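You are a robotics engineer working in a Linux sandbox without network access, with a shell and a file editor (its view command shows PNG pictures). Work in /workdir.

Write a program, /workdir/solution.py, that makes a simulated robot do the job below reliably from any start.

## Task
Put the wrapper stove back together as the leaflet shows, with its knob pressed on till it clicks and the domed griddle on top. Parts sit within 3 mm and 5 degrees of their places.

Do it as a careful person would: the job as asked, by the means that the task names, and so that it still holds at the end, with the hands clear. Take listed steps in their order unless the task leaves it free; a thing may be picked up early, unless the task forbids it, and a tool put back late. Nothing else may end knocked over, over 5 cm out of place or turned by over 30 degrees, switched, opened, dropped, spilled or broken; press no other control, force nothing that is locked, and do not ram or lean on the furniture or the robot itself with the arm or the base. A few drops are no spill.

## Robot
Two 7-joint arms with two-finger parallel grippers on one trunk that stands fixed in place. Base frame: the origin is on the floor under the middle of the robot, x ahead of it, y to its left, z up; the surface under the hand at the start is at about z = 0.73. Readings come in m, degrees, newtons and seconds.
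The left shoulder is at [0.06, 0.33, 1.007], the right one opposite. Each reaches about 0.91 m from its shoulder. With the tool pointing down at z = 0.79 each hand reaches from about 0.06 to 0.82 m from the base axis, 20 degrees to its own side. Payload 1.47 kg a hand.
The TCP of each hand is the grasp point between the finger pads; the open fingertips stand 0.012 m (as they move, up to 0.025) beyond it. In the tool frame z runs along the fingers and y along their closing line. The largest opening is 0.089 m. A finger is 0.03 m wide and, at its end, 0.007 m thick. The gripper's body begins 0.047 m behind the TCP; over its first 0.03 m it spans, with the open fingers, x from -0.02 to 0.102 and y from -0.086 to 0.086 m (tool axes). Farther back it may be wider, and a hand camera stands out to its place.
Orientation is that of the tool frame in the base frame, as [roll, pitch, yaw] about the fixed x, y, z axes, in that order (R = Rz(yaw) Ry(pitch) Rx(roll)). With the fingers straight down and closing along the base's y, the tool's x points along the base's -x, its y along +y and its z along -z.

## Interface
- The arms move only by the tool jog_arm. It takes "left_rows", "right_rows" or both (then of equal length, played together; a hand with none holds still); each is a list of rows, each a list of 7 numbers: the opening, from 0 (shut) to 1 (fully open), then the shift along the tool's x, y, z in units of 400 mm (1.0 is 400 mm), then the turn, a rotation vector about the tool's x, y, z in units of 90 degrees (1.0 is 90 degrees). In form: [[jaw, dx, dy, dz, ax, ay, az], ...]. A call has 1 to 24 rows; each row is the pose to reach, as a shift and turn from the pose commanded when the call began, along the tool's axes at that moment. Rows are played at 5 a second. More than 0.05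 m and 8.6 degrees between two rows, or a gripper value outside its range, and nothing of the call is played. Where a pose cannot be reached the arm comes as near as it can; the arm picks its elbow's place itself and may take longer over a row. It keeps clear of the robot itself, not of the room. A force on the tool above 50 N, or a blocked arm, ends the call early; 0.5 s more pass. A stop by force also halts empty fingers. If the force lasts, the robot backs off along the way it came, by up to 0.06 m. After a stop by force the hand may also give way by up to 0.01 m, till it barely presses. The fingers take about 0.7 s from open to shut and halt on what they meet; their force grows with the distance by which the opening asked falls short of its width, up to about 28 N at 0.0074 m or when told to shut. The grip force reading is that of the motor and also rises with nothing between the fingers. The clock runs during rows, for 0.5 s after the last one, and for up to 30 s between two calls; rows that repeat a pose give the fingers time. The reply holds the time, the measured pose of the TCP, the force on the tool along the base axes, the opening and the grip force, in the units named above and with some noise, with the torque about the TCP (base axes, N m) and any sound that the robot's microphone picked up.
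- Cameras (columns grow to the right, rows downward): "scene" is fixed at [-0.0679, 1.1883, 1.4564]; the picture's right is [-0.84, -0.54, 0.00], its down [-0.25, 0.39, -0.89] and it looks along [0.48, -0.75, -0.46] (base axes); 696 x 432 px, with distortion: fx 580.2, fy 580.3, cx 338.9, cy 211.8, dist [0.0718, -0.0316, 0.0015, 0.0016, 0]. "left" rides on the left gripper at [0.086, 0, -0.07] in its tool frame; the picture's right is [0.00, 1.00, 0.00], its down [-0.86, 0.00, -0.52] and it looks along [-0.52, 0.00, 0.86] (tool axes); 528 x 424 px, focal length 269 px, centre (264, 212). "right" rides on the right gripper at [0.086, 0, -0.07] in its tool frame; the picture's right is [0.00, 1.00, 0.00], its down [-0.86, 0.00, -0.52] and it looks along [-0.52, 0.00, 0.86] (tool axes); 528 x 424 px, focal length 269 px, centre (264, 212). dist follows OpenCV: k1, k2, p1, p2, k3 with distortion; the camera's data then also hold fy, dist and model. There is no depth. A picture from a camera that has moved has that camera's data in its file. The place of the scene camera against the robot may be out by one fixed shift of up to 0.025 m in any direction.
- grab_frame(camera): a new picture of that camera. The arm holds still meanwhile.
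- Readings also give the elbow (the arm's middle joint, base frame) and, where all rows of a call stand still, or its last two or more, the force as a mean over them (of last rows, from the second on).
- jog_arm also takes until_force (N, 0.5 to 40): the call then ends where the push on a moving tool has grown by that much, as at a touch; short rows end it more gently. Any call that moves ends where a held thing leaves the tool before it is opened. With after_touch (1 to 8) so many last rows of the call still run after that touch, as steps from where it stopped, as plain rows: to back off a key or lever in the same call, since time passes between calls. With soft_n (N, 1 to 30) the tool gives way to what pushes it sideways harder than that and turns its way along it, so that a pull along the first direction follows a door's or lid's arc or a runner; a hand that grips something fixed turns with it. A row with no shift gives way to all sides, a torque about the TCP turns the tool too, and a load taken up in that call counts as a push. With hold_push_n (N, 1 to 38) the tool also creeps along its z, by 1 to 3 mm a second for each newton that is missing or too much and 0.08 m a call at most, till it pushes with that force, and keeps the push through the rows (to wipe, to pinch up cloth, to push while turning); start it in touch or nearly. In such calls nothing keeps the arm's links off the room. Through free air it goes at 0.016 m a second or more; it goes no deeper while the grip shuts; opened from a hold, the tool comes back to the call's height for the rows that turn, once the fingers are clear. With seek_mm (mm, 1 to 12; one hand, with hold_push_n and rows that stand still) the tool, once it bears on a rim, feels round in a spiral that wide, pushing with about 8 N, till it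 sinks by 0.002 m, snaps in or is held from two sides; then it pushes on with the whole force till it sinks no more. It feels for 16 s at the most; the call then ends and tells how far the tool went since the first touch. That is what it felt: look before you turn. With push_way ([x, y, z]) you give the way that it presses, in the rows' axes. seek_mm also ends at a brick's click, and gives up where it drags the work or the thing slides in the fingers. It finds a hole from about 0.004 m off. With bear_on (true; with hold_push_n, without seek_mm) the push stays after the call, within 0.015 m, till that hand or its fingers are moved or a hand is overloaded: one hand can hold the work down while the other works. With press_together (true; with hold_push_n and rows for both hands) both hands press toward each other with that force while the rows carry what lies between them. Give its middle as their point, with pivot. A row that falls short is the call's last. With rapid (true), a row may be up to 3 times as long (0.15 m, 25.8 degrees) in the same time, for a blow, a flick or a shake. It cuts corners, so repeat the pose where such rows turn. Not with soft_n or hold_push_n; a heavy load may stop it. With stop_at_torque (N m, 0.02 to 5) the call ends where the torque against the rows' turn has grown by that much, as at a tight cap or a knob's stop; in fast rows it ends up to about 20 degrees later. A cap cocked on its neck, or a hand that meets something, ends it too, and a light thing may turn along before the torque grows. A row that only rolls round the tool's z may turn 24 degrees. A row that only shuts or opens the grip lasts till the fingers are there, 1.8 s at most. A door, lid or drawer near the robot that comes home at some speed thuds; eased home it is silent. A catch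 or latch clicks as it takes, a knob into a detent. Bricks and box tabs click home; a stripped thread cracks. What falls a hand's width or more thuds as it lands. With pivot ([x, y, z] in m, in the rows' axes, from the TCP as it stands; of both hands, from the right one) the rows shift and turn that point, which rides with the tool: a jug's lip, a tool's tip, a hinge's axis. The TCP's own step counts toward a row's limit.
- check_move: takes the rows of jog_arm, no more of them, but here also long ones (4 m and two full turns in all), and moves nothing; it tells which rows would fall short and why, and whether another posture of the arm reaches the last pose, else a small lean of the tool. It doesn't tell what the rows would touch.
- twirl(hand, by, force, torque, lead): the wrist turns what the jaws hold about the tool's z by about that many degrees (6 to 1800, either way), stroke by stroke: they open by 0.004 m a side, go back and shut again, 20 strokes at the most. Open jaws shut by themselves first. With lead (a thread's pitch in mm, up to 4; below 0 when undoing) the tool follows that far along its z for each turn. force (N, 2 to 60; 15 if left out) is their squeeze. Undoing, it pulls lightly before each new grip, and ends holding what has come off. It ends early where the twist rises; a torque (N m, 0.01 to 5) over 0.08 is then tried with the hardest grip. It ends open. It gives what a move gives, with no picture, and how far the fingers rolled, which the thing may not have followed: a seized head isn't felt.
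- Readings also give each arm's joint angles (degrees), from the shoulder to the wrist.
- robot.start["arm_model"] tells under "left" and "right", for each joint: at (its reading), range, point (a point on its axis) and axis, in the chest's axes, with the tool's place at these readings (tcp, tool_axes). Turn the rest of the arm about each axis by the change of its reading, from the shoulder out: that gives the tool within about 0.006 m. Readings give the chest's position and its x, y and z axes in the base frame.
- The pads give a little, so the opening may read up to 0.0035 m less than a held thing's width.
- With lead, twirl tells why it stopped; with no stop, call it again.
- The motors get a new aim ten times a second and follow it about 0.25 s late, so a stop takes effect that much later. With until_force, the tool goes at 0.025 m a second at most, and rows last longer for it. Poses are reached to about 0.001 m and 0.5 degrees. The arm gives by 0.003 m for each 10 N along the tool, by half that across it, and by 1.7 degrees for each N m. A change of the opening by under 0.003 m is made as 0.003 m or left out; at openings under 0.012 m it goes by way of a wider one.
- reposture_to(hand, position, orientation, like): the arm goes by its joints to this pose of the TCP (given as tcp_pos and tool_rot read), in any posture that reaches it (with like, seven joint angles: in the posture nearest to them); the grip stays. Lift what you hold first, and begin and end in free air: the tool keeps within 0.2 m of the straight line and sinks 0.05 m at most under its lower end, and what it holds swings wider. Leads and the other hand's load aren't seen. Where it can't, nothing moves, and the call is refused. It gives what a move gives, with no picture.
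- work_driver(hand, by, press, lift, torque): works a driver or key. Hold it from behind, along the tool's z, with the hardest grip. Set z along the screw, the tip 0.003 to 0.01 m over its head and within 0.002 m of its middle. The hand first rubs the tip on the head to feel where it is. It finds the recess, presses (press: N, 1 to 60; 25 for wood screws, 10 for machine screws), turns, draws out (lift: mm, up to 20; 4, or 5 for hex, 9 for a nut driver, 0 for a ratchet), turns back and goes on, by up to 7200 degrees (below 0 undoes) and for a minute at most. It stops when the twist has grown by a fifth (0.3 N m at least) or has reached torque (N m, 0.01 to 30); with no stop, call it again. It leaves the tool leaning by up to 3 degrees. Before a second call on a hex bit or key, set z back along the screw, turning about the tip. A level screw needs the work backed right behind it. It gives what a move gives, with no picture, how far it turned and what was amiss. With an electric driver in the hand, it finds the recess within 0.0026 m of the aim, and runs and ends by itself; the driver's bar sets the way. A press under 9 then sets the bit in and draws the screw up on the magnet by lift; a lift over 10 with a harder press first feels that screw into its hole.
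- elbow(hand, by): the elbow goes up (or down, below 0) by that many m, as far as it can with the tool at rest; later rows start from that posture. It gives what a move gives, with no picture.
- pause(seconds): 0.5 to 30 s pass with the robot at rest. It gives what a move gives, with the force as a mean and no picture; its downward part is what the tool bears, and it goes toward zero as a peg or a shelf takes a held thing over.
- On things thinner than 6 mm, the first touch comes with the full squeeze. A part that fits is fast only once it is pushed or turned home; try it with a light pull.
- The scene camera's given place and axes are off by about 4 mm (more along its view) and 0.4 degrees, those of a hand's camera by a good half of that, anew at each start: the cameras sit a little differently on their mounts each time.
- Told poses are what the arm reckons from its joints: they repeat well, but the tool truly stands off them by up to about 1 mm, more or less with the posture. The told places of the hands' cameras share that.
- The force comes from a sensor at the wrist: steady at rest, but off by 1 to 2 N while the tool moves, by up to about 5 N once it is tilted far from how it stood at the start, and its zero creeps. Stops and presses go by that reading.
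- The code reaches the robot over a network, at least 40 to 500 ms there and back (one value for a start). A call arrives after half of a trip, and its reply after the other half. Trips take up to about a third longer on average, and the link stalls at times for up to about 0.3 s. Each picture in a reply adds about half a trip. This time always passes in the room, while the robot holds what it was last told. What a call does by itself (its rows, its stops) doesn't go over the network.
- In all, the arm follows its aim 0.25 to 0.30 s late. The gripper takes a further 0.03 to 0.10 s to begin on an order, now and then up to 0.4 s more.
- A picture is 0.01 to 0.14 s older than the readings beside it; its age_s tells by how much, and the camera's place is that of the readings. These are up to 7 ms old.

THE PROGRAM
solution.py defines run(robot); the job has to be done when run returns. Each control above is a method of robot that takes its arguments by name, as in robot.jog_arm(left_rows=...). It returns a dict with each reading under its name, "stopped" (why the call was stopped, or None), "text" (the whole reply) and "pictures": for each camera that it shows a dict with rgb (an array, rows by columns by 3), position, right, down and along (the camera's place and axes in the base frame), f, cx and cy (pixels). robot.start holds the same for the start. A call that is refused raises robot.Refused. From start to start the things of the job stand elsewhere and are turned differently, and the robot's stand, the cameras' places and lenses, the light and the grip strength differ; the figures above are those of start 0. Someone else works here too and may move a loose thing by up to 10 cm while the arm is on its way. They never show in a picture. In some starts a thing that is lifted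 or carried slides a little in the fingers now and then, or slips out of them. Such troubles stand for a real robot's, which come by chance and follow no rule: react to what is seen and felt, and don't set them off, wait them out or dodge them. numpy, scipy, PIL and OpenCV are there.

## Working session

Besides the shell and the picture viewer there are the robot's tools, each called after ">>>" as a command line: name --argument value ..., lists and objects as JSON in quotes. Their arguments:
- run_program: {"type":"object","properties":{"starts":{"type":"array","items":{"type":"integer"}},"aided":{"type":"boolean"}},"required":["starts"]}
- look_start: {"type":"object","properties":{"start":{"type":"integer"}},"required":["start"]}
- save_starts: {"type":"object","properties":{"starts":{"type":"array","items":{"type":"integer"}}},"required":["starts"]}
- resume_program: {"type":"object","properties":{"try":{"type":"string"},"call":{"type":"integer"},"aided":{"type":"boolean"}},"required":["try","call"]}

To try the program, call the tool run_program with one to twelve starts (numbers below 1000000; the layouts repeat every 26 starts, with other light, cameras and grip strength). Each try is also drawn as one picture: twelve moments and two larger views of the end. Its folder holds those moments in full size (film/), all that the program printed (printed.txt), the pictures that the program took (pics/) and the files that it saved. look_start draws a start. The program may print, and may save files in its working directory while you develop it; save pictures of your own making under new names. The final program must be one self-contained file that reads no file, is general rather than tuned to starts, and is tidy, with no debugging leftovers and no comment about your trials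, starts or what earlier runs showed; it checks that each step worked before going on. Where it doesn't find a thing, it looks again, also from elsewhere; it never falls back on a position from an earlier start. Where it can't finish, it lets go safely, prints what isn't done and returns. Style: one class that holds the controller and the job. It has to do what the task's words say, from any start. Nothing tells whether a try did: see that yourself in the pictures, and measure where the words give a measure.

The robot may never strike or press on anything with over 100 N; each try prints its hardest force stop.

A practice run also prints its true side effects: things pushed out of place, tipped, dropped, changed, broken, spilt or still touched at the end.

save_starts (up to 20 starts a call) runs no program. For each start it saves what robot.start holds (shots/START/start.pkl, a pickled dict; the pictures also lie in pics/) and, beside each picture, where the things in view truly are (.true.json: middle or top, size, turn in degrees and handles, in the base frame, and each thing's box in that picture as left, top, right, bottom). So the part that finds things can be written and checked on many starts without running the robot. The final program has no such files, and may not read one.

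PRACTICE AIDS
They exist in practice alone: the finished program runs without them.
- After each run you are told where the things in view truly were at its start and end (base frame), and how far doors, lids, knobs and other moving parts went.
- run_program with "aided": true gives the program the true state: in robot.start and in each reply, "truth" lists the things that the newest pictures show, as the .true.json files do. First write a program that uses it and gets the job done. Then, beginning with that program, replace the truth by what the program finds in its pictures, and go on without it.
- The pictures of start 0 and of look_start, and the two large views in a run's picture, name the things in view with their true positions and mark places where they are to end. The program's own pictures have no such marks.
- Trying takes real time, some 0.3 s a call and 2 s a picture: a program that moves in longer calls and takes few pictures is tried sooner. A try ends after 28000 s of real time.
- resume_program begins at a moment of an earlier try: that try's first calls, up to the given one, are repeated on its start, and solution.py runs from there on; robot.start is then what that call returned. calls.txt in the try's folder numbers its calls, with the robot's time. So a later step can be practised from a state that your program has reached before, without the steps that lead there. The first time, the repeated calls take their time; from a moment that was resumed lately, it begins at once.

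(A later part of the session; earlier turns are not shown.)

```bash
cd /workdir; cat dev/src/a_geo.py dev/src/b_things.py
```

```text
"""Puts the wrapper stove back together with two arms and their hand cameras.

Every thing is described by a small solid model. The program finds the things by matching the
models' edges to the pictures, plans a grip that both ends of the move allow, measures the held part
against the stove in one picture, lowers it by touch and checks by sight that it sits.
Poses are 4 x 4 matrices; the models are written in mm, everything else is in m and degrees.
"""
from functools import cache
from itertools import product

import cv2
import numpy as np
from numpy.linalg import inv, norm
from scipy.optimize import least_squares
from scipy.spatial import cKDTree
from scipy.spatial.transform import Rotation

MM = 1e-3
HANDS = ('right', 'left')
OTHER = {'right': 'left', 'left': 'right'}
TABLE_TOP = 0.730
BOARD_TOP = 0.738
FULL_OPENING = 0.089
HOVER = 0.045
SHOULDER = {'left': np.array([0.06, 0.33, 1.007]), 'right': np.array([0.06, -0.33, 1.007])}


# ---------------------------------------------------------------------------------- poses

def unit(v):
    return v / np.maximum(norm(v, axis=-1, keepdims=True), 1e-12)


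def dot(a, b):
    return (a * b).sum(-1)


def twist(v):
    """Pose(s) from a shift and a rotation vector (radians)."""
    v = np.asarray(v, float)
    T = np.tile(np.eye(4), v.shape[:-1] + (1, 1))
    T[..., :3, :3] = Rotation.from_rotvec(v[..., 3:]).as_matrix()
    T[..., :3, 3] = v[..., :3]
    return T


def untwist(T):
    return np.r_[T[:3, 3], Rotation.from_matrix(T[:3, :3]).as_rotvec()]


def pose(x=0.0, y=0.0, z=0.0, yaw=0.0):
    return twist(np.stack(np.broadcast_arrays(x, y, z, 0, 0, np.radians(yaw)), -1))


def leaning(angle):
    """Pose(s) turned about y."""
    return twist(np.multiply.outer(np.radians(angle), [0, 0, 0, 0, 1, 0]))


def tool_down(yaw, pitch=0.0):
    """Fingers down. At yaw 0 the camera is on the robot's side; pitch leans the tips away from it."""
    return pose(yaw=yaw) @ leaning(180 - pitch)


def placed(T, points):
    """The points as seen from outside the frame(s) T."""
    return points @ np.swapaxes(T[..., :3, :3], -1, -2) + T[..., None, :3, 3]


def heading(T):
    return np.degrees(np.arctan2(-T[..., 0, 1], T[..., 1, 1]))


def tilt(T):
    return np.degrees(np.arccos(np.clip(T[..., 2, 2], -1, 1)))


def spread(shift, lift, lean, turn, frame=np.eye(4)):
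    """The doubt in a pose as six moves (columns): mm across and along a frame's z, degrees of lean and turn."""
    sizes = np.r_[np.r_[np.ones(2) * shift, lift] * MM, np.radians(np.r_[np.ones(2) * lean, turn])]
    return np.array([untwist(frame @ move @ inv(frame)) for move in twist(np.diag(sizes))]).T


# ---------------------------------------------------------------------------------- solids

def lathe(outline, x=0, y=0, smooth=(), fillet=0, faint=False):
    """A counter-clockwise (r, z) outline swept round a vertical axis; smooth corners show no edge."""
    return dict(round=True, outline=np.array(outline, float) * MM, frame=pose(x * MM, y * MM), smooth=smooth,
                fillet=fillet * MM, faint=faint)


def prism(outline, width, yaw=0, y=0, fillet=0):
    """A convex counter-clockwise (x, z) outline drawn out along y and turned about z."""
    return dict(round=False, outline=np.array(outline, float) * MM, frame=pose(yaw=yaw) @ pose(y=y * MM),
                half=width * MM / 2, fillet=fillet * MM, faint=fillet > 2)


def block(x0, x1, z0, z1, width, y=0, fillet=0):
    return prism([(x0, z0), (x1, z0), (x1, z1), (x0, z1)], width, 0, y, fillet)


def peg(r, z0, z1, bevel, x=0, y=0):
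    return lathe([(0, z0), (r, z0), (r, z1 - bevel), (r - bevel, z1), (0, z1)], x, y)


def tube(inner, outer, z0, z1, x=0, y=0, fillet=0):
    return lathe([(inner, z0), (outer, z0), (outer, z1), (inner, z1)], x, y, fillet=fillet)


def sides(solid):
    """Start, end and outward normal of each side of a solid's outline."""
    a = solid['outline']
    b = np.roll(a, -1, axis=0)
    along = unit(b - a)
    return a, b, np.c_[along[:, 1], -along[:, 0]]


def between(a, b, count):
    return a + np.multiply.outer((np.arange(count) + 0.5) / count, np.subtract(b, a))


def circle(r, z, count):
    angle = between(0, 2 * np.pi, count)
    return np.c_[r * np.cos(angle), r * np.sin(angle), np.full(count, z)]


def skin(model, gap):
    """Points on the surface of a model, at most `gap` apart."""
    def steps(a, b):
        return np.linspace(a, b, int(norm(np.subtract(b, a)) / gap) + 2)

    points = []
    for solid in model:
        a, b, _ = sides(solid)
        rim = np.vstack([steps(p, q)[:-1] for p, q in zip(a, b)])
        if solid['round']:
            local = [circle(r, z, int(2 * np.pi * r / gap) + 1) for r, z in rim]
        else:
            ends = np.vstack([steps(p, a.mean(0)) for p in rim])
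            ends = ends[np.unique(np.round(ends / gap), axis=0, return_index=True)[1]]
            local = [np.insert(rim, 1, y, axis=1) for y in steps(-solid['half'], solid['half'])]
            local += [np.insert(ends, 1, y, axis=1) for y in (-solid['half'], solid['half'])]
        points.append(placed(solid['frame'], np.vstack(local)))
    return np.vstack(points)


def sharp_edges(solid, eye):
    """Points on a solid's edges and outlines as seen from `eye`, with their tangents and outward mitres."""
    a, b, normal = sides(solid)
    before = np.roll(normal, 1, axis=0)
    mitres = (normal + before) / (1 + dot(normal, before))[:, None]
    lines, runs = [], []
    if solid['round']:
        for k, ((r, z), (out, up)) in enumerate(zip(a, mitres)):
            if r > 0 and k not in solid['smooth']:
                ring = circle(1, 0, int(np.clip(r / MM * (4 if solid['faint'] else 1.6), 14, 110)))
                runs.append((ring * r + [0, 0, z], np.cross([0, 0, 1], ring), ring * out + [0, 0, up]))
        for (r, z0), (_, z1), (out, _) in zip(a, b, normal):
            if out > 0.97 and z1 - z0 > 3.5 * MM:
                for angle in np.arctan2(eye[1], eye[0]) + np.arccos(min(r / norm(eye[:2]), 1)) * np.array([-1, 1]):
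                    x, y = np.cos(angle), np.sin(angle)
                    lines.append(((r * x, r * y, z0), (r * x, r * y, z1), (x, y, 0)))
    else:
        half = solid['half']
        for (x0, z0), (x1, z1), (nx, nz), (mx, mz) in zip(a, b, normal, mitres):
            lines += [((x0, side * half, z0), (x1, side * half, z1), (nx, side, nz)) for side in (-1, 1)]
            lines.append(((x0, -half, z0), (x0, half, z0), (mx, 0, mz)))
    for p, q, mitre in np.array(lines).reshape(-1, 3, 3):
        count = int(np.clip(norm(q - p) / (4 * MM), 1, 40))
        runs.append((between(p, q, count), np.tile(unit(q - p), (count, 1)), np.tile(mitre, (count, 1))))
    return map(np.vstack, zip(*runs))


def edges(model, eye):
    """A model's edges from `eye`: points just outside the sharp ones, where fillets make them show, tangents.

    The edges of a faint solid show only where they are its outline.
    """
    found = []
    for solid in model:
        frame, own_eye = solid['frame'], placed(inv(solid['frame']), eye[None])[0]
        points, tangents, mitres = sharp_edges(solid, own_eye)
        across = unit(np.cross(tangents, points - own_eye))
        jut = dot(across, mitres)[:, None]
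        shown = points - solid['fillet'] * (jut - jut.clip(-1, 1)) * across
        keep = (np.abs(jut[:, 0]) > 0.999) | (not solid['faint'])
        found.append((placed(frame, points + 0.04 * MM * mitres)[keep], placed(frame, shown)[keep],
                      tangents[keep] @ frame[:3, :3].T))
    return map(np.vstack, zip(*found))


def hidden(model, points, eye):
    """Which points the model hides from `eye`."""
    hit = np.zeros(len(points), bool)
    with np.errstate(all='ignore'):
        for solid in model:
            a, b, normal = sides(solid)
            start = placed(inv(solid['frame']), points)
            ray = placed(inv(solid['frame']), eye[None]) - start
            if not solid['round']:
                faces = np.r_[np.insert(normal, 1, 0, axis=1), [[0, -1, 0], [0, 1, 0]]]
                rate = ray @ faces.T
                t = (np.r_[dot(normal, a), solid['half'], solid['half']] - start @ faces.T) / rate
                hit |= np.where(rate < 0, t, 0).max(1).clip(0) < np.where(rate >= 0, t, 1).min(1).clip(None, 1)
                continue
            for (r0, z0), (r1, z1) in zip(a, b):
                if z0 == z1:
                    t = (z0 - start[:, 2]) / ray[:, 2]
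                    r = norm(start[:, :2] + t[:, None] * ray[:, :2], axis=1)
                    hit |= (t > 0) & (t < 1) & (r >= min(r0, r1)) & (r <= max(r0, r1))
                elif r0 + r1 > 0:
                    slope = (r1 - r0) / (z1 - z0)
                    r, dr = r0 + slope * (start[:, 2] - z0), slope * ray[:, 2]
                    qa = dot(ray[:, :2], ray[:, :2]) - dr ** 2
                    qb = dot(start[:, :2], ray[:, :2]) - r * dr
                    root = np.sqrt(qb ** 2 - qa * (dot(start[:, :2], start[:, :2]) - r ** 2))
                    for t in ((-qb - root) / qa, (-qb + root) / qa):
                        z = start[:, 2] + t * ray[:, 2]
                        hit |= (t > 0) & (t < 1) & (z >= min(z0, z1)) & (z <= max(z0, z1))
    return hit


# ---------------------------------------------------------------------------------- the robot

RESTING = {'left': pose(0.28, 0.38, 1.03) @ tool_down(70), 'right': pose(0.31, -0.39, 1.03) @ tool_down(-70)}
READY = {'left': pose(0.42, 0.25, 1.02) @ tool_down(70), 'right': pose(0.50, -0.33, 1.02) @ tool_down(-70)}


def fingertip(opening):
    """How far the fingertips stand beyond the TCP; they swing forward as they shut."""
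    return np.sqrt(0.055 ** 2 - (opening / 2 - 0.009) ** 2) - 0.030


def hand_shape(opening):
    """Fingertips, fingers, knuckles, body, camera and wrist as blocks in the tool frame."""
    half, tip = opening / MM / 2, fingertip(opening) / MM
    fingers = [block(-reach, reach, tip - back, tip - front, thick, side * (half + thick / 2))
               for reach, front, back, thick in ((15, 0, 14, 7), (15, 14, 38, 13), (17, 38, 70, 24))
               for side in (-1, 1)]
    return fingers + [block(-20, 20, -110, -45, 110 + 1.4 * half), block(20, 105, -120, -50, 100),
                      block(-50, 50, -290, -85, 110)]


@cache
def hand_boxes(opening):
    """The lowest and the highest corner of each block of the hand."""
    corners = [skin([solid], 1) for solid in hand_shape(opening)]
    return np.array([(points.min(0), points.max(0)) for points in corners])


def hand_bottom(tools, opening):
    """The height of the hand's lowest point at tool pose(s)."""
    corners = np.array([corner for box in hand_boxes(opening) for corner in product(*box.T)])
    return (tools[..., 2, :3] @ corners.T).min(-1) + tools[..., 2, 3]


@cache
def hand_skin(opening):
    return skin(hand_shape(opening), 0.015)


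def arm_joints(hand, tools):
    """Joint angles of the elbow-up posture for tool pose(s), and the reach that is left to spare."""
    upper, upper_bend = np.hypot(0.0525, 0.293), np.arctan2(0.0525, 0.293)
    fore, fore_bend = np.hypot(0.0775, 0.3425), np.arctan2(0.0775, 0.3425)
    x, z = tools[..., :3, 0], tools[..., :3, 2]
    forearm = flange = tools[..., :3, 3] - 0.2468 * z - SHOULDER[hand]
    for _ in range(5):
        offset = unit(forearm - dot(forearm, z)[..., None] * z)
        wrist = flange - 0.076 * offset
        far = norm(wrist, axis=-1)
        span = far.clip(0.1, upper + fore - 1e-6)
        bearing, dip = np.arctan2(wrist[..., 1], wrist[..., 0]), np.arccos(wrist[..., 2] / far)
        shoulder = dip - upper_bend - np.arccos((upper ** 2 + span ** 2 - fore ** 2) / (2 * upper * span))
        slope = dip + fore_bend + np.arccos((fore ** 2 + span ** 2 - upper ** 2) / (2 * fore * span))
        forearm = np.stack([np.sin(slope) * np.cos(bearing), np.sin(slope) * np.sin(bearing), np.cos(slope)], -1)
    elbow_axis = np.stack([-np.sin(bearing), np.cos(bearing), 0 * bearing], -1)
    wrist_axis = unit(np.cross(forearm, z))
    roll = np.arctan2(dot(np.cross(elbow_axis, wrist_axis), forearm), dot(elbow_axis, wrist_axis))
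    spin = np.arctan2(dot(np.cross(offset, x), z), dot(offset, x))
    side = 1 if hand == 'right' else -1
    angles = [side * bearing, shoulder, 0 * far, slope - shoulder, side * roll, np.arccos(dot(forearm, z)), side * spin]
    return np.degrees(np.stack(angles, -1)), upper + fore - far


def elbow_swing(hand, angles):
    """How far (degrees) the right upper arm leans back in a way that takes its elbow toward the wall."""
    return (-angles[..., 1] - 14 * (angles[..., 0] < 35)) * (hand == 'right')


def strain(hand, tools):
    """How awkward tool pose(s) are for an arm; infinite where it can't take them or the other hand rests."""
    angles, spare = arm_joints(hand, tools)
    spin, back = np.abs(angles[..., 6]), -angles[..., 1] * (hand == 'right')
    room = norm(tools[..., :2, 3] - RESTING[OTHER[hand]][:2, 3], axis=-1)
    allowed = (spare > 0.012) & (spin < 168) & (elbow_swing(hand, angles) < 16) & (room > 0.24)
    allowed &= (angles[..., 3] < 169) & (angles[..., 5] > 20)
    cost = 0.02 / spare.clip(0.012) + (spin - 145).clip(0) / 40 + back.clip(0) / 15 + 20 * (0.32 - room).clip(0)
    return np.where(allowed, cost, np.inf)


# ---------------------------------------------------------------------------------- the things

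STOVE, FURNITURE, FINGERS = 'stove body', 'furniture', 'fingers'
KNOB, DISH, HEAD, RING, CAP = 'knob', 'drip dish', 'burner head', 'brass ring', 'burner cap'
GUARD, SUPPORT, GRIDDLE = 'wind guard', 'pan support', 'griddle'
ORDER = (KNOB, DISH, HEAD, RING, CAP, GUARD, SUPPORT, GRIDDLE)

# Each model stands on z = 0. The stove's origin is on the burner's axis and its x runs to its back;
# the head's eye lies toward its -x, the support's eyes and the griddle's handle along their x. The
# furniture is the room to keep out of, as seen from the stove: the leaflet, the wall and the fridge.
# The fingers are the ends of the fully open ones, in the tool frame.
MODELS = {
    STOVE: [block(-126.7, 90.1, 59.2, 66, 217.8), block(-126.4, 89.8, 5, 59.2, 215.8, fillet=6),
            peg(36.6, 66, 72.8, 2.2), peg(10, 72.8, 88.8, 1.7), peg(3, 72.8, 99.8, 1, -31),
            peg(4, 66, 83.5, 1.6, 0, 92), peg(4, 66, 83.5, 1.6, 0, -92),
            tube(0, 7, 66, 66.3, -98, -78), peg(4, 66.3, 81.7, 1, -98, -78)],
    FURNITURE: [prism([(140, 0), (380, 0), (380, 270), (260, 270)], 480, y=-20),
                block(-400, 380, 0, 700, 10, -585), block(-180, 380, 0, 700, 10, 640)],
    FINGERS: [solid for side in (-1, 1) for solid in (block(-14.5, 14.5, -24, 10.3, 2.8, side * 45.8),
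                                                      block(-14.7, 14.7, -2, 10.5, 4.8, side * 49.6))],
    KNOB: [lathe([(0, 11), (4.1, 11), (4.1, 2.2), (6.3, 0), (18.8, 0), (18, 17.7), (15, 20), (0, 20)], smooth=(1,))],
    DISH: [lathe([(37.3, 0), (68.1, 0), (67.8, 15.2), (66.1, 15.2), (65.4, 3), (37.3, 3)])],
    HEAD: [lathe([(0, 17), (10.3, 17), (10.3, 0), (23.9, 0), (23.9, 23.8), (0, 23.8)], smooth=(1,)),
           peg(15, 23.8, 30.6, 1.6), peg(5, 30.6, 45.6, 1.55), tube(3.9, 7.55, 0, 10.8, -31)],
    RING: [tube(17, 25.65, 0, 11.15)],
    CAP: [lathe([(0, 0), (18.9, 0), (18.9, 11.3), (18.05, 14.6), (0, 15)], faint=True)],
    GUARD: [tube(61.1, 64, 0, 35.7)],
    SUPPORT: [tube(69.6, 79, 1, 6.9), tube(4.75, 11, 1, 6.9, 92.05), tube(4.75, 11, 1, 6.9, -92.05)] + [
        prism(outline, 5.8, yaw) for yaw in (45, 135, 225, 315) for outline in (
            [(70.1, 6.9), (78.8, 6.9), (83.7, 55.2), (70.8, 55.2)],
            [(70.8, 55.2), (93.8, 55.2), (93.8, 67.4), (40, 67.4), (40, 61.6)],
            [(86.7, 67.4), (93.8, 67.4), (93.8, 77.5), (91.1, 77.5), (86.7, 71)])],
    GRIDDLE: [lathe([(0, 0), (85, 0), (85, 8.6), (68, 15.4), (51, 20.6), (34, 25), (17, 27.3), (0, 28)],
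                    smooth=(3, 4, 5, 6)),
              block(79, 109, 12.7, 17, 15), block(109, 189.6, 14.5, 26, 21.8, fillet=1.6)],
}
BOARD_MIDDLE, BOARD_HALF = np.array([-0.043, 0, 0]), np.array([0.170, 0.450])
EYED = (HEAD, SUPPORT)
HOLES = {KNOB: 4.1, CAP: 5.2}

# How to know a thing: the height (mm) of its clearest circles, the least share of its edges that
# has to show, and the ranges of hue (degrees), saturation and brightness (1 is the board's).
LOOKS = {
    STOVE: (71, 0.4, (-30, 330), (0, 0.3), (0.25, 2)),
    KNOB: (17.5, 0.45, (3, 32), (0.4, 1), (0.2, 2)),
    DISH: (16, 0.5, (-30, 330), (0, 0.2), (0.3, 2)),
    HEAD: (26, 0.4, (-30, 330), (0, 0.2), (0.28, 0.92)),
    RING: (11, 0.45, (33, 68), (0.2, 1), (0.25, 2)),
    CAP: (7.5, 0.6, (-30, 330), (0, 0.45), (0, 0.42)),
    GUARD: (36, 0.5, (-15, 16), (0.3, 1), (0.1, 1.2)),
    SUPPORT: (4, 0.45, (-30, 330), (0, 0.5), (0, 0.5)),
    GRIDDLE: (9, 0.5, (-30, 330), (0, 0.8), (0.1, 0.72)),
}

# The turns (degrees) about its axis that leave a thing looking the same.
ANY_TURN = tuple(range(0, 360, 15))
SYMMETRY = {STOVE: (0,), KNOB: ANY_TURN, DISH: ANY_TURN, HEAD: (0,), RING: ANY_TURN, CAP: ANY_TURN,
            GUARD: ANY_TURN, SUPPORT: (0, 180), GRIDDLE: (0,)}

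# Where each part belongs on the stove: x, y, z (mm) and its turn.
SEATS = {KNOB: (-98, -78, 68, 0), DISH: (0, 0, 66, 0), HEAD: (0, 0, 72.6, 0), RING: (0, 0, 96.6, 0),
         CAP: (0, 0, 107.8, 0), GUARD: (0, 0, 69.6, 0), SUPPORT: (0, 0, 66, 90), GRIDDLE: (0, 0, 133.6, 90)}

# How each part is taken, the fingers closing along a radius (mm): the width between them, their
# opening before, their middle's distance from the axis, the height of their tips, how much of a
# tip's half width has something under it, and the directions that the radius may have. The heavy
# parts are held along an arm or the handle, as they would swivel between the pads if held across.
GRIPS = {
    KNOB: (38, 52, 0, 4, 15, ANY_TURN),
    DISH: (4, 22, 67, 5.5, 15, ANY_TURN),
    HEAD: (10, 26, 0, 32.5, 15, ANY_TURN),
    RING: (52, 66, 0, 2.5, 15, ANY_TURN),
    CAP: (38, 52, 0, 2.5, 15, ANY_TURN),
    GUARD: (4, 22, 62.5, 19, 15, ANY_TURN),
    SUPPORT: (54, 70, 67.8, 53, 0, (45, 135, 225, 315)),
    GRIDDLE: (82, 89, 149, 18, 8, (0,)),
}

# How the small parts are taken to turn them over (mm): width, opening, and the heights between which they are so wide.
WAISTS = {KNOB: (38, 52, 0, 17.7), HEAD: (48, 62, 0, 23.8), RING: (52, 66, 0, 11), CAP: (38, 52, 0, 11.3)}
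```

```bash
cd /workdir; cat dev/src/c_motion.py; cat dev/src/e_plan.py
```

```text
class StoveAssembler:
    """Controls the robot and does the job."""

    def __init__(self, robot):
        self.robot = robot
        self.state = robot.start
        self.opening = {hand: FULL_OPENING for hand in HANDS}
        self.mount = {hand: inv(self.tool(hand)) @ self.told_camera(robot.start['pictures'][hand]) for hand in HANDS}
        self.skins = {name: skin(model, 0.012 if name == FURNITURE else 0.005) for name, model in MODELS.items()}
        self.radius = {name: norm(points[:, :2], axis=1).max() for name, points in self.skins.items()}
        self.foot = {name: MODELS[name][0]['outline'][:, 0].max() for name in ORDER}
        self.where = {}
        self.views = {name: [] for name in ORDER}
        self.mounted = []
        self.handled = set()
        self.held = None
        self.width = 0
        self.clicked = False
        self.random = np.random.default_rng(0)

    # ------------------------------------------------------------------------------ moving

    def tool(self, hand):
        T = pose(*self.state[hand + '_tcp_pos'])
        T[:3, :3] = Rotation.from_euler('xyz', self.state[hand + '_tool_rot'], degrees=True).as_matrix()
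        return T

    def jog(self, hand, moves, **options):
        """Plays moves given from the present pose; tells whether all of them ran."""
        scale = np.repeat([0.4, np.pi / 2], 3)
        rows = [[self.opening[hand] / FULL_OPENING, *(untwist(move) / scale).tolist()] for move in moves]
        self.state = self.robot.jog_arm(**{hand + '_rows': rows}, **options)
        return not self.state['stopped']

    def set_opening(self, hand, opening):
        self.opening[hand] = float(np.clip(opening, 0, FULL_OPENING))
        self.jog(hand, [np.eye(4)] * 4)

    def glide(self, hand, waypoints, step=0.035, **options):
        """Goes through the tool poses in straight lines; tells whether it got to the end.

        A load bends the arm and with it the way, so a loaded hand takes its bearings more often.
        """
        path = [self.tool(hand)]
        for waypoint in waypoints:
            move = untwist(inv(path[-1]) @ waypoint)
            count = int(max(norm(move[:3]) / step, np.degrees(norm(move[3:])) / 7.5)) + 1
            path += list(path[-1] @ twist(np.outer(np.arange(1, count + 1) / count, move)))
        path = np.array(path[1:] + path[-1:])
        rows = 11 if self.held and step > 0.01 else 22
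        for stretch in np.split(path, range(rows, len(path) - 1, rows)):
            finished = self.jog(hand, inv(self.tool(hand)) @ stretch, **options)
            if not finished or norm((self.tool(hand) - stretch[-1])[:3, 3]) > 0.012:
                return False
        return True

    def move(self, hand, waypoints, step=0.035):
        if not self.glide(hand, waypoints, step):
            raise RuntimeError(f'the {hand} arm was held up: {self.state["stopped"] or "it fell short"}')

    def reposture(self, hand, goal):
        """Goes to a pose in free air by the joints, into the elbow-up posture."""
        angles = Rotation.from_matrix(goal[:3, :3]).as_euler('xyz', degrees=True)
        self.state = self.robot.reposture_to(hand=hand, position=goal[:3, 3].tolist(), orientation=angles.tolist(),
                                             like=arm_joints(hand, goal)[0].tolist())

    def obstacles(self, without=None):
        return np.vstack([np.zeros((1, 3))] + [placed(T, self.skins[name]) for name, T in self.where.items()
                                               if name != without])

    def floor(self, points):
        """The height of the board, or of the table beside it, under the points."""
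        on_board = np.abs(placed(inv(self.where[FURNITURE]), points) - BOARD_MIDDLE)[:, :2] < BOARD_HALF + 0.002
        return np.where(on_board.all(1), BOARD_TOP, TABLE_TOP)

    @staticmethod
    def cells(points):
        """The cells of a relief map under the points."""
        index = np.clip((points[..., :2] + 1.5) / 0.005, 0, 599).astype(int)
        return index[..., 0], index[..., 1]

    def relief(self, without=None, margin=0.015):
        """A map of the heights that a moving hand and its load have to stay above."""
        points = self.obstacles(without)
        heights = np.full((600, 600), BOARD_TOP + 0.075, np.float32)
        np.maximum.at(heights, self.cells(points), points[:, 2])
        size = 2 * round(margin / 0.005) + 1
        return cv2.dilate(heights, cv2.getStructuringElement(cv2.MORPH_ELLIPSE, (size, size))) + 0.012

    def sunk(self, relief, poses, body):
        """How far a body (points) at each of the poses has to rise to clear the relief."""
        points = placed(poses, body)
        return (relief[self.cells(points)] - points[..., 2]).max(-1)

    def route(self, hand, start, end, relief, body, anchor):
        """Waypoints that rise, cross above the relief and come down, or None if the arm can't.

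        `anchor`, a point in the tool frame, goes straight unless something stands in the way.
        """
        side = 1 if hand == 'left' else -1
        wrist_turn = side * np.diff(arm_joints(hand, np.array([start, end]))[0][:, 6])[0]
        turn = heading(end) - heading(start)
        turn += 360 * np.round((wrist_turn - turn) / 360)
        lean = untwist(inv(start) @ pose(yaw=-turn) @ end) * [0, 0, 0, 1, 1, 1]
        first, last = placed(start, anchor[None])[0], placed(end, anchor[None])[0]
        count = int(max(norm(last - first) / 0.03, abs(turn) / 7, np.degrees(norm(lean)) / 7)) + 2
        share = np.linspace(0, 1, count)
        straight = twist(np.outer(share, [0, 0, 0, 0, 0, np.radians(turn)])) @ start @ twist(np.outer(share, lean))
        straight[:, :3, 3] = first + np.outer(share, last - first) - straight[:, :3, :3] @ anchor
        best = (np.inf, None)
        for bow in np.array([(0, 0), (-5, 0), (0, -5), (5, 0), (-10, 0), (-7, -7), (-10, -14)]) * [0.01, 0.01 * side]:
            path = straight.copy()
            path[:, :2, 3] += np.outer(np.sin(np.pi * share).clip(0) ** 0.5, bow)
            for _ in range(3):
                level = (path[:, 2, 3] + self.sunk(relief, path, body)).max()
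                path[:, 2, 3] = np.maximum(path[:, 2, 3], level)
                short = (0.016 - arm_joints(hand, path)[1]).clip(0, 0.03)
                path[:, :2, 3] += unit(SHOULDER[hand][:2] - path[:, :2, 3]) * short[:, None]
            cost = path[:, 2, 3].mean() + 0.3 * norm(bow)
            angles, spare = arm_joints(hand, path)
            if (cost < best[0] and spare.min() > 0.01 and np.abs(np.diff(angles[:, 6])).max() < 40
                    and elbow_swing(hand, angles).max() < 24 and self.sunk(relief, path, body).max() < 0.004):
                best = (cost, [*path, end])
        return best[1]

    def way(self, hand, start, end, opening, name=None, grip=None, margin=0.015):
        """The route for the empty hand, or for the hand with a part in the given grip; `opening` is in mm."""
        body, anchor = hand_skin(opening * MM), np.zeros(3)
        if name is not None:
            body, anchor = np.r_[body, placed(inv(grip), self.skins[name][::3])], inv(grip)[:3, 3]
        return self.route(hand, start, end, self.relief(name, margin), body, anchor)

    def travel(self, hand, goal, name=None, grip=None):
        """Takes the hand, and the part that it holds, to a pose by a way above everything."""
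        def way(start, end):
            trip = hand, start, end, round(self.state[hand + '_grip_width'] / MM), name, grip
            return self.way(*trip) or self.way(*trip, margin=0.005)

        legs = [way(self.tool(hand), goal)]
        if not all(legs):
            legs = [way(self.tool(hand), READY[hand]), way(READY[hand], goal)]
        if not all(legs):
            raise RuntimeError(f'the {hand} hand finds no free way')
        self.move(hand, sum(legs, []), 0.045 if name is None else 0.025)
        if name is None and abs(self.state[hand + '_joint angles'][2]) > 22:
            self.reposture(hand, goal)

    def parked(self, hand):
        return norm(self.tool(hand)[:3, 3] - RESTING[hand][:3, 3]) < 0.02

    def park(self, hand):
        if not self.parked(hand):
            self.travel(hand, READY[hand])
            self.reposture(hand, RESTING[hand])

    def call_on(self, hand):
        """Leaves the room over the table to one hand."""
        self.park(OTHER[hand])
        if self.parked(hand):
            self.reposture(hand, READY[hand])

    def viewpoint(self, hand, target, distance, yaw):
        """A tool pose, turned as near to `yaw` as suits the arm, that shows the target above the fingers; or None."""
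        yaws, pitches = (grid.ravel() for grid in np.meshgrid(np.arange(-180, 180, 15), np.arange(-20, 31, 10)))
        aim = placed(self.mount[hand], distance * unit(np.array([[0, -0.22, 1]])))[0]
        tools = tool_down(yaw + yaws, pitches)
        tools[:, :3, 3] = target - tools[:, :3, :3] @ aim
        rise = self.sunk(self.relief(), tools, hand_skin(FULL_OPENING)).clip(0) + 0.01
        tools[:, 2, 3] += rise
        cost = strain(hand, tools) + np.abs(yaws) / 60 + (pitches / 30) ** 2 + rise / 0.05
        return tools[cost.argmin()] if np.isfinite(cost.min()) else None

    @staticmethod
    def told_camera(picture):
        T = pose(*picture['position'])
        T[:3, :3] = Rotation.from_matrix(np.c_[picture['right'], picture['down'], picture['along']]).as_matrix()
        return T

    # ------------------------------------------------------------------------------ planning

    def seats(self, name, turns=None):
        """The poses that count as a part's place on the stove, or the place with other turns."""
        x, y, z, yaw = SEATS[name]
        return np.array([self.where[STOVE] @ pose(x * MM, y * MM, z * MM, yaw + turn)
                         for turn in turns or SYMMETRY[name]])

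    def stops(self, name):
        """Poses where a part can be put down to take it anew: free spots of the board, or the pan support."""
        if name == GRIDDLE:
            return self.seats(name, ANY_TURN)
        others = self.obstacles(name)[:, :2]
        spots = [self.where[FURNITURE] @ pose(x, side * y)
                 for x, y, side in product((-0.16, -0.09), (0.2, 0.26, 0.32), (-1, 1))]
        spots += [self.where[FURNITURE] @ pose(-0.18, y) for y in np.arange(-0.36, 0.37, 0.06) if name in WAISTS]
        return np.array([spot @ pose(yaw=yaw) for spot in spots for yaw in range(0, 360, 30)
                         if norm(others - spot[:2, 3], axis=1).min() > self.radius[name] + 0.03
                         and self.floor(placed(spot, self.skins[name])).min() == BOARD_TOP]).reshape(-1, 4, 4)

    @staticmethod
    def grips(name):
        """The tool poses, in a part's frame, that hold it, and what speaks against each."""
        width, _, radius, height, overhang, bearings = GRIPS[name]
        grips, costs = [], []
        for bearing, side, pitch in product(bearings, (-90, 90), (0, -8, 8, -15, 15, -22, 22)):
            shift = 0 if radius else 6 * np.sign(pitch)
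            lift = (overhang - abs(shift)) * abs(np.sin(np.radians(pitch)))
            grips.append(pose(yaw=bearing) @ pose(radius * MM, 0, (height + lift) * MM) @ tool_down(side, pitch)
                         @ pose(-shift * MM, 0, -fingertip(width * MM)))
            eye_hidden = name == HEAD and grips[-1][0, 0] > 0.3
            costs.append((pitch / 15) ** 2 + 2 * eye_hidden)
        return np.array(grips), np.array(costs)

    @staticmethod
    def efforts(tools):
        """How awkward it is for each hand to come down to tool poses; and the wrist's roll there."""
        slant = 5 * np.abs(tools[..., 2, 1])
        return (np.array([strain(hand, tools) + strain(hand, pose(z=HOVER) @ tools) + slant for hand in HANDS]),
                np.array([arm_joints(hand, tools)[0][..., 6] for hand in HANDS]))

    def crowding(self, tool, opening, points, leeway=0.0):
        """How close a hand that comes down to a pose gets to the points; infinite if it may touch them or the floor."""
        boxes = hand_boxes(opening)
        corners = placed(tool, np.array([corner for box in boxes for corner in product(*box.T)]))
        if (corners[:, 2] - self.floor(corners)).min() < -leeway:
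            return np.inf
        points = points[norm(points[:, :2] - tool[:2, 3], axis=1) < 0.22]
        local = placed(inv(tool), np.vstack([points - [0, 0, rise] for rise in (0, 0.015, 0.03)]))
        local = local[((local > boxes.min((0, 1)) - 0.02) & (local < boxes.max((0, 1)) + 0.02)).all(1)]
        gap = min(norm(local - local.clip(*box), axis=1).min(initial=0.02) - 0.005 * (k > 3) for k, box in enumerate(boxes))
        return 0.006 / (gap + leeway) if gap + leeway > 0.002 else np.inf

    def above(self, name, goal):
        """The pose over a goal from which a part is lowered into it."""
        rise = self.sunk(self.relief(name), goal, self.skins[name])
        return pose(z=np.clip(rise, 0.02, 0.06)) @ goal

    def best_move(self, name, start, goals, grips, jaws, costs):
        """The cheapest way to carry a part to a goal: hand, grip, goal, width and opening (`jaws`); or None.

        `goals` and `costs` have a row for each goal and either one column or one for each grip.
        """
        (width, opening), goals = jaws, np.broadcast_to(goals, (len(goals), *grips.shape))
        (taking, first_roll), (leaving, last_roll) = self.efforts(start @ grips[None]), self.efforts(goals @ grips)
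        costs = costs + taking + leaving + np.abs(last_roll - first_roll) / 200
        points, known, options = self.obstacles(name), {}, []
        for h, k, g in zip(*np.unravel_index(costs.argsort(axis=None)[:np.isfinite(costs).sum()], costs.shape)):
            cost = costs[h, k, g]
            for tool in (start @ grips[g], goals[k, g] @ grips[g]):
                key = (tool.round(3) + 0).tobytes()
                if key not in known and np.isfinite(cost):
                    known[key] = self.crowding(tool, opening * MM, points)
                cost += known.get(key, 0)
            if np.isfinite(cost):
                options.append((cost, HANDS[h], grips[g], goals[k, g]))
            if len(options) >= 150:
                break
        for _, hand, grip, goal in sorted(options, key=lambda option: option[0])[:60]:
            first, last = pose(z=HOVER) @ start @ grip, self.above(name, goal) @ grip
            if (self.way(hand, READY[hand], first, opening) and self.way(hand, first, last, width, name, grip)
                    and self.way(hand, last, READY[hand], opening)):
                return hand, grip, goal, width, opening
        return None

    def prospects(self, name, places, detour=np.inf):
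        """How awkward it would be to take a part on from places to its seat; a change of grip costs `detour`."""
        grips, costs = self.grips(name)
        seating = self.efforts(self.seats(name)[:, None] @ grips)[0].min(1, keepdims=True)
        costs = costs + np.minimum(seating, seating.min() + detour)
        return (self.efforts(places[:, None] @ grips)[0] + costs).min((0, 2))

    def plan(self, name, start, whim=0):
        """The next move for a part: to its seat or, where no one grip serves for both ends, to a stop."""
        (grips, costs), jaws = self.grips(name), GRIPS[name][:2]
        costs = costs + whim * self.random.random(len(grips))
        move = self.best_move(name, start, self.seats(name)[:, None], grips, jaws, costs)
        if move is None:
            stops = self.stops(name)
            costs = costs + self.prospects(name, stops)[:, None]
            move = self.best_move(name, start, stops[:, None], grips, jaws, costs)
        return move

    def plan_turn(self, name, lean, whim):
        """The move that turns a small part about the fingers' closing line till it leans by `lean` on a free spot."""
        start, points, (width, opening, low, high) = self.where[name], self.skins[name], np.multiply(WAISTS[name], MM)
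        side, yaw, pitch = np.array(list(product((-1, 1), ANY_TURN, range(-180, 180, 5)))).T
        facing = pose(z=(low + high) / 2) @ tool_down(yaw, pitch)
        steep = (np.abs((start @ facing)[:, 2, 1]) < 0.2) & ((start @ facing)[:, 2, 2] < -0.6)
        rests = (leaning(side * lean) @ pose(yaw=-yaw))[steep]
        rests[:, 2, 3] = -(rests[:, 2, :3] @ points.T).min(1)
        shift, depth = np.array(list(product(range(-15, 16, 3), range(-2, 17, 3)))).T * MM
        grips = facing[steep, None] @ pose(shift, 0, depth - fingertip(width))
        first, last = start @ grips, rests[:, None] @ grips
        room = np.minimum(hand_bottom(first, width) - self.floor(start[None, :3, 3]), hand_bottom(last, width) - MM)
        waist = placed(inv(grips), between(np.array([0, 0, low]), [0, 0, high], 12))
        hold = np.minimum(fingertip(width) - 0.002 - waist[..., 2], 0.015 - np.abs(waist[..., 0])).clip(0, 0.008).sum(-1)
        usable = (hold > 0.01) & (room > 1.5 * MM)
        eye = placed(inv(grips[usable]), points[norm(points[:, :2], axis=1) > width / 2 + MM])
        usable[usable] = ~np.any([((eye > a - 0.002) & (eye < b + 0.002)).all(-1).any(-1)
                                  for a, b in hand_boxes(width)], axis=0)
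        costs = np.where(usable, first[..., 2, 2] + last[..., 2, 2] - hold / 0.025 + 2 * MM / room.clip(MM), np.inf)
        chosen = np.flatnonzero(usable.any(1)), costs.argmin(1)[usable.any(1)]
        stops, others = self.stops(name), self.obstacles(name)
        onward = np.array([self.crowding(stop @ pose(z=0.03) @ tool_down(0), opening + 0.016, others) for stop in stops])
        return self.best_move(name, start, stops[:, None] @ rests[chosen[0]], grips[chosen], WAISTS[name][:2],
                              costs[chosen] + onward[:, None] + whim * self.random.random(len(chosen[0])))

    def plan_drag(self):
        """How to slide the griddle round by its handle till it can be carried: hand, grip and its path; or None."""
        start, points, options = self.where[GRIDDLE], self.obstacles(GRIDDLE), []
        pitches = np.tile([0, -15, 15, -30, 30], 2)
        grips = np.array([pose(0.126, 0, (9 + 15 * abs(np.sin(np.radians(pitch)))) * MM) @ tool_down(side, pitch)
                          @ pose(z=-fingertip(0.022)) for side, pitch in zip(np.repeat([0, 180], 5), pitches)])
        place = (inv(self.where[FURNITURE]) @ start)[:3, 3]
        spots = placed(self.where[FURNITURE], np.array([[-0.04, 0.3, 0], [-0.1, 0.37, 0]]) * [1, np.sign(place[1]), 1])
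        pulls = [np.zeros(2)] + [(spot - start[:3, 3])[:2] * share for spot in spots for share in (0.5, 1)
                                 if start[2, 3] > TABLE_TOP + 0.002]
        handle, nearby = self.skins[GRIDDLE][self.skins[GRIDDLE][:, 0] > 0.11][::7], cKDTree(points)
        room = min(0.02, nearby.query(placed(start, handle))[0].min() - 0.002)
        for turn, pull in product(range(-180, 181, 30), pulls):
            path = np.array([pose(*start[:2, 3] + pull * min(2 * share, 1), BOARD_TOP, heading(start) + turn * share)
                             for share in np.linspace(0, 1, 13)])
            if nearby.query(placed(path, handle))[0].min() > room:
                costs = (self.efforts(path[:, None] @ grips)[0].max(1) + (pitches / 25) ** 2 + abs(turn) / 60
                         + 8 * norm(pull) + self.prospects(GRIDDLE, path[-1:], 3)[0])
                options += [(costs[h, g], HANDS[h], grips[g], path) for h, g in np.argwhere(np.isfinite(costs))]
        for _, hand, grip, path in sorted(options, key=lambda option: option[0])[:60]:
            if (all(np.isfinite(self.crowding(pose(z=0.004) @ T @ grip, 0.045, points)) for T in path[::2])
                    and all(self.way(hand, READY[hand], pose(z=HOVER) @ T @ grip, 45) for T in path[[0, -1]])
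                    and self.plan(GRIDDLE, path[-1])):
                return hand, grip, path
        return None
```

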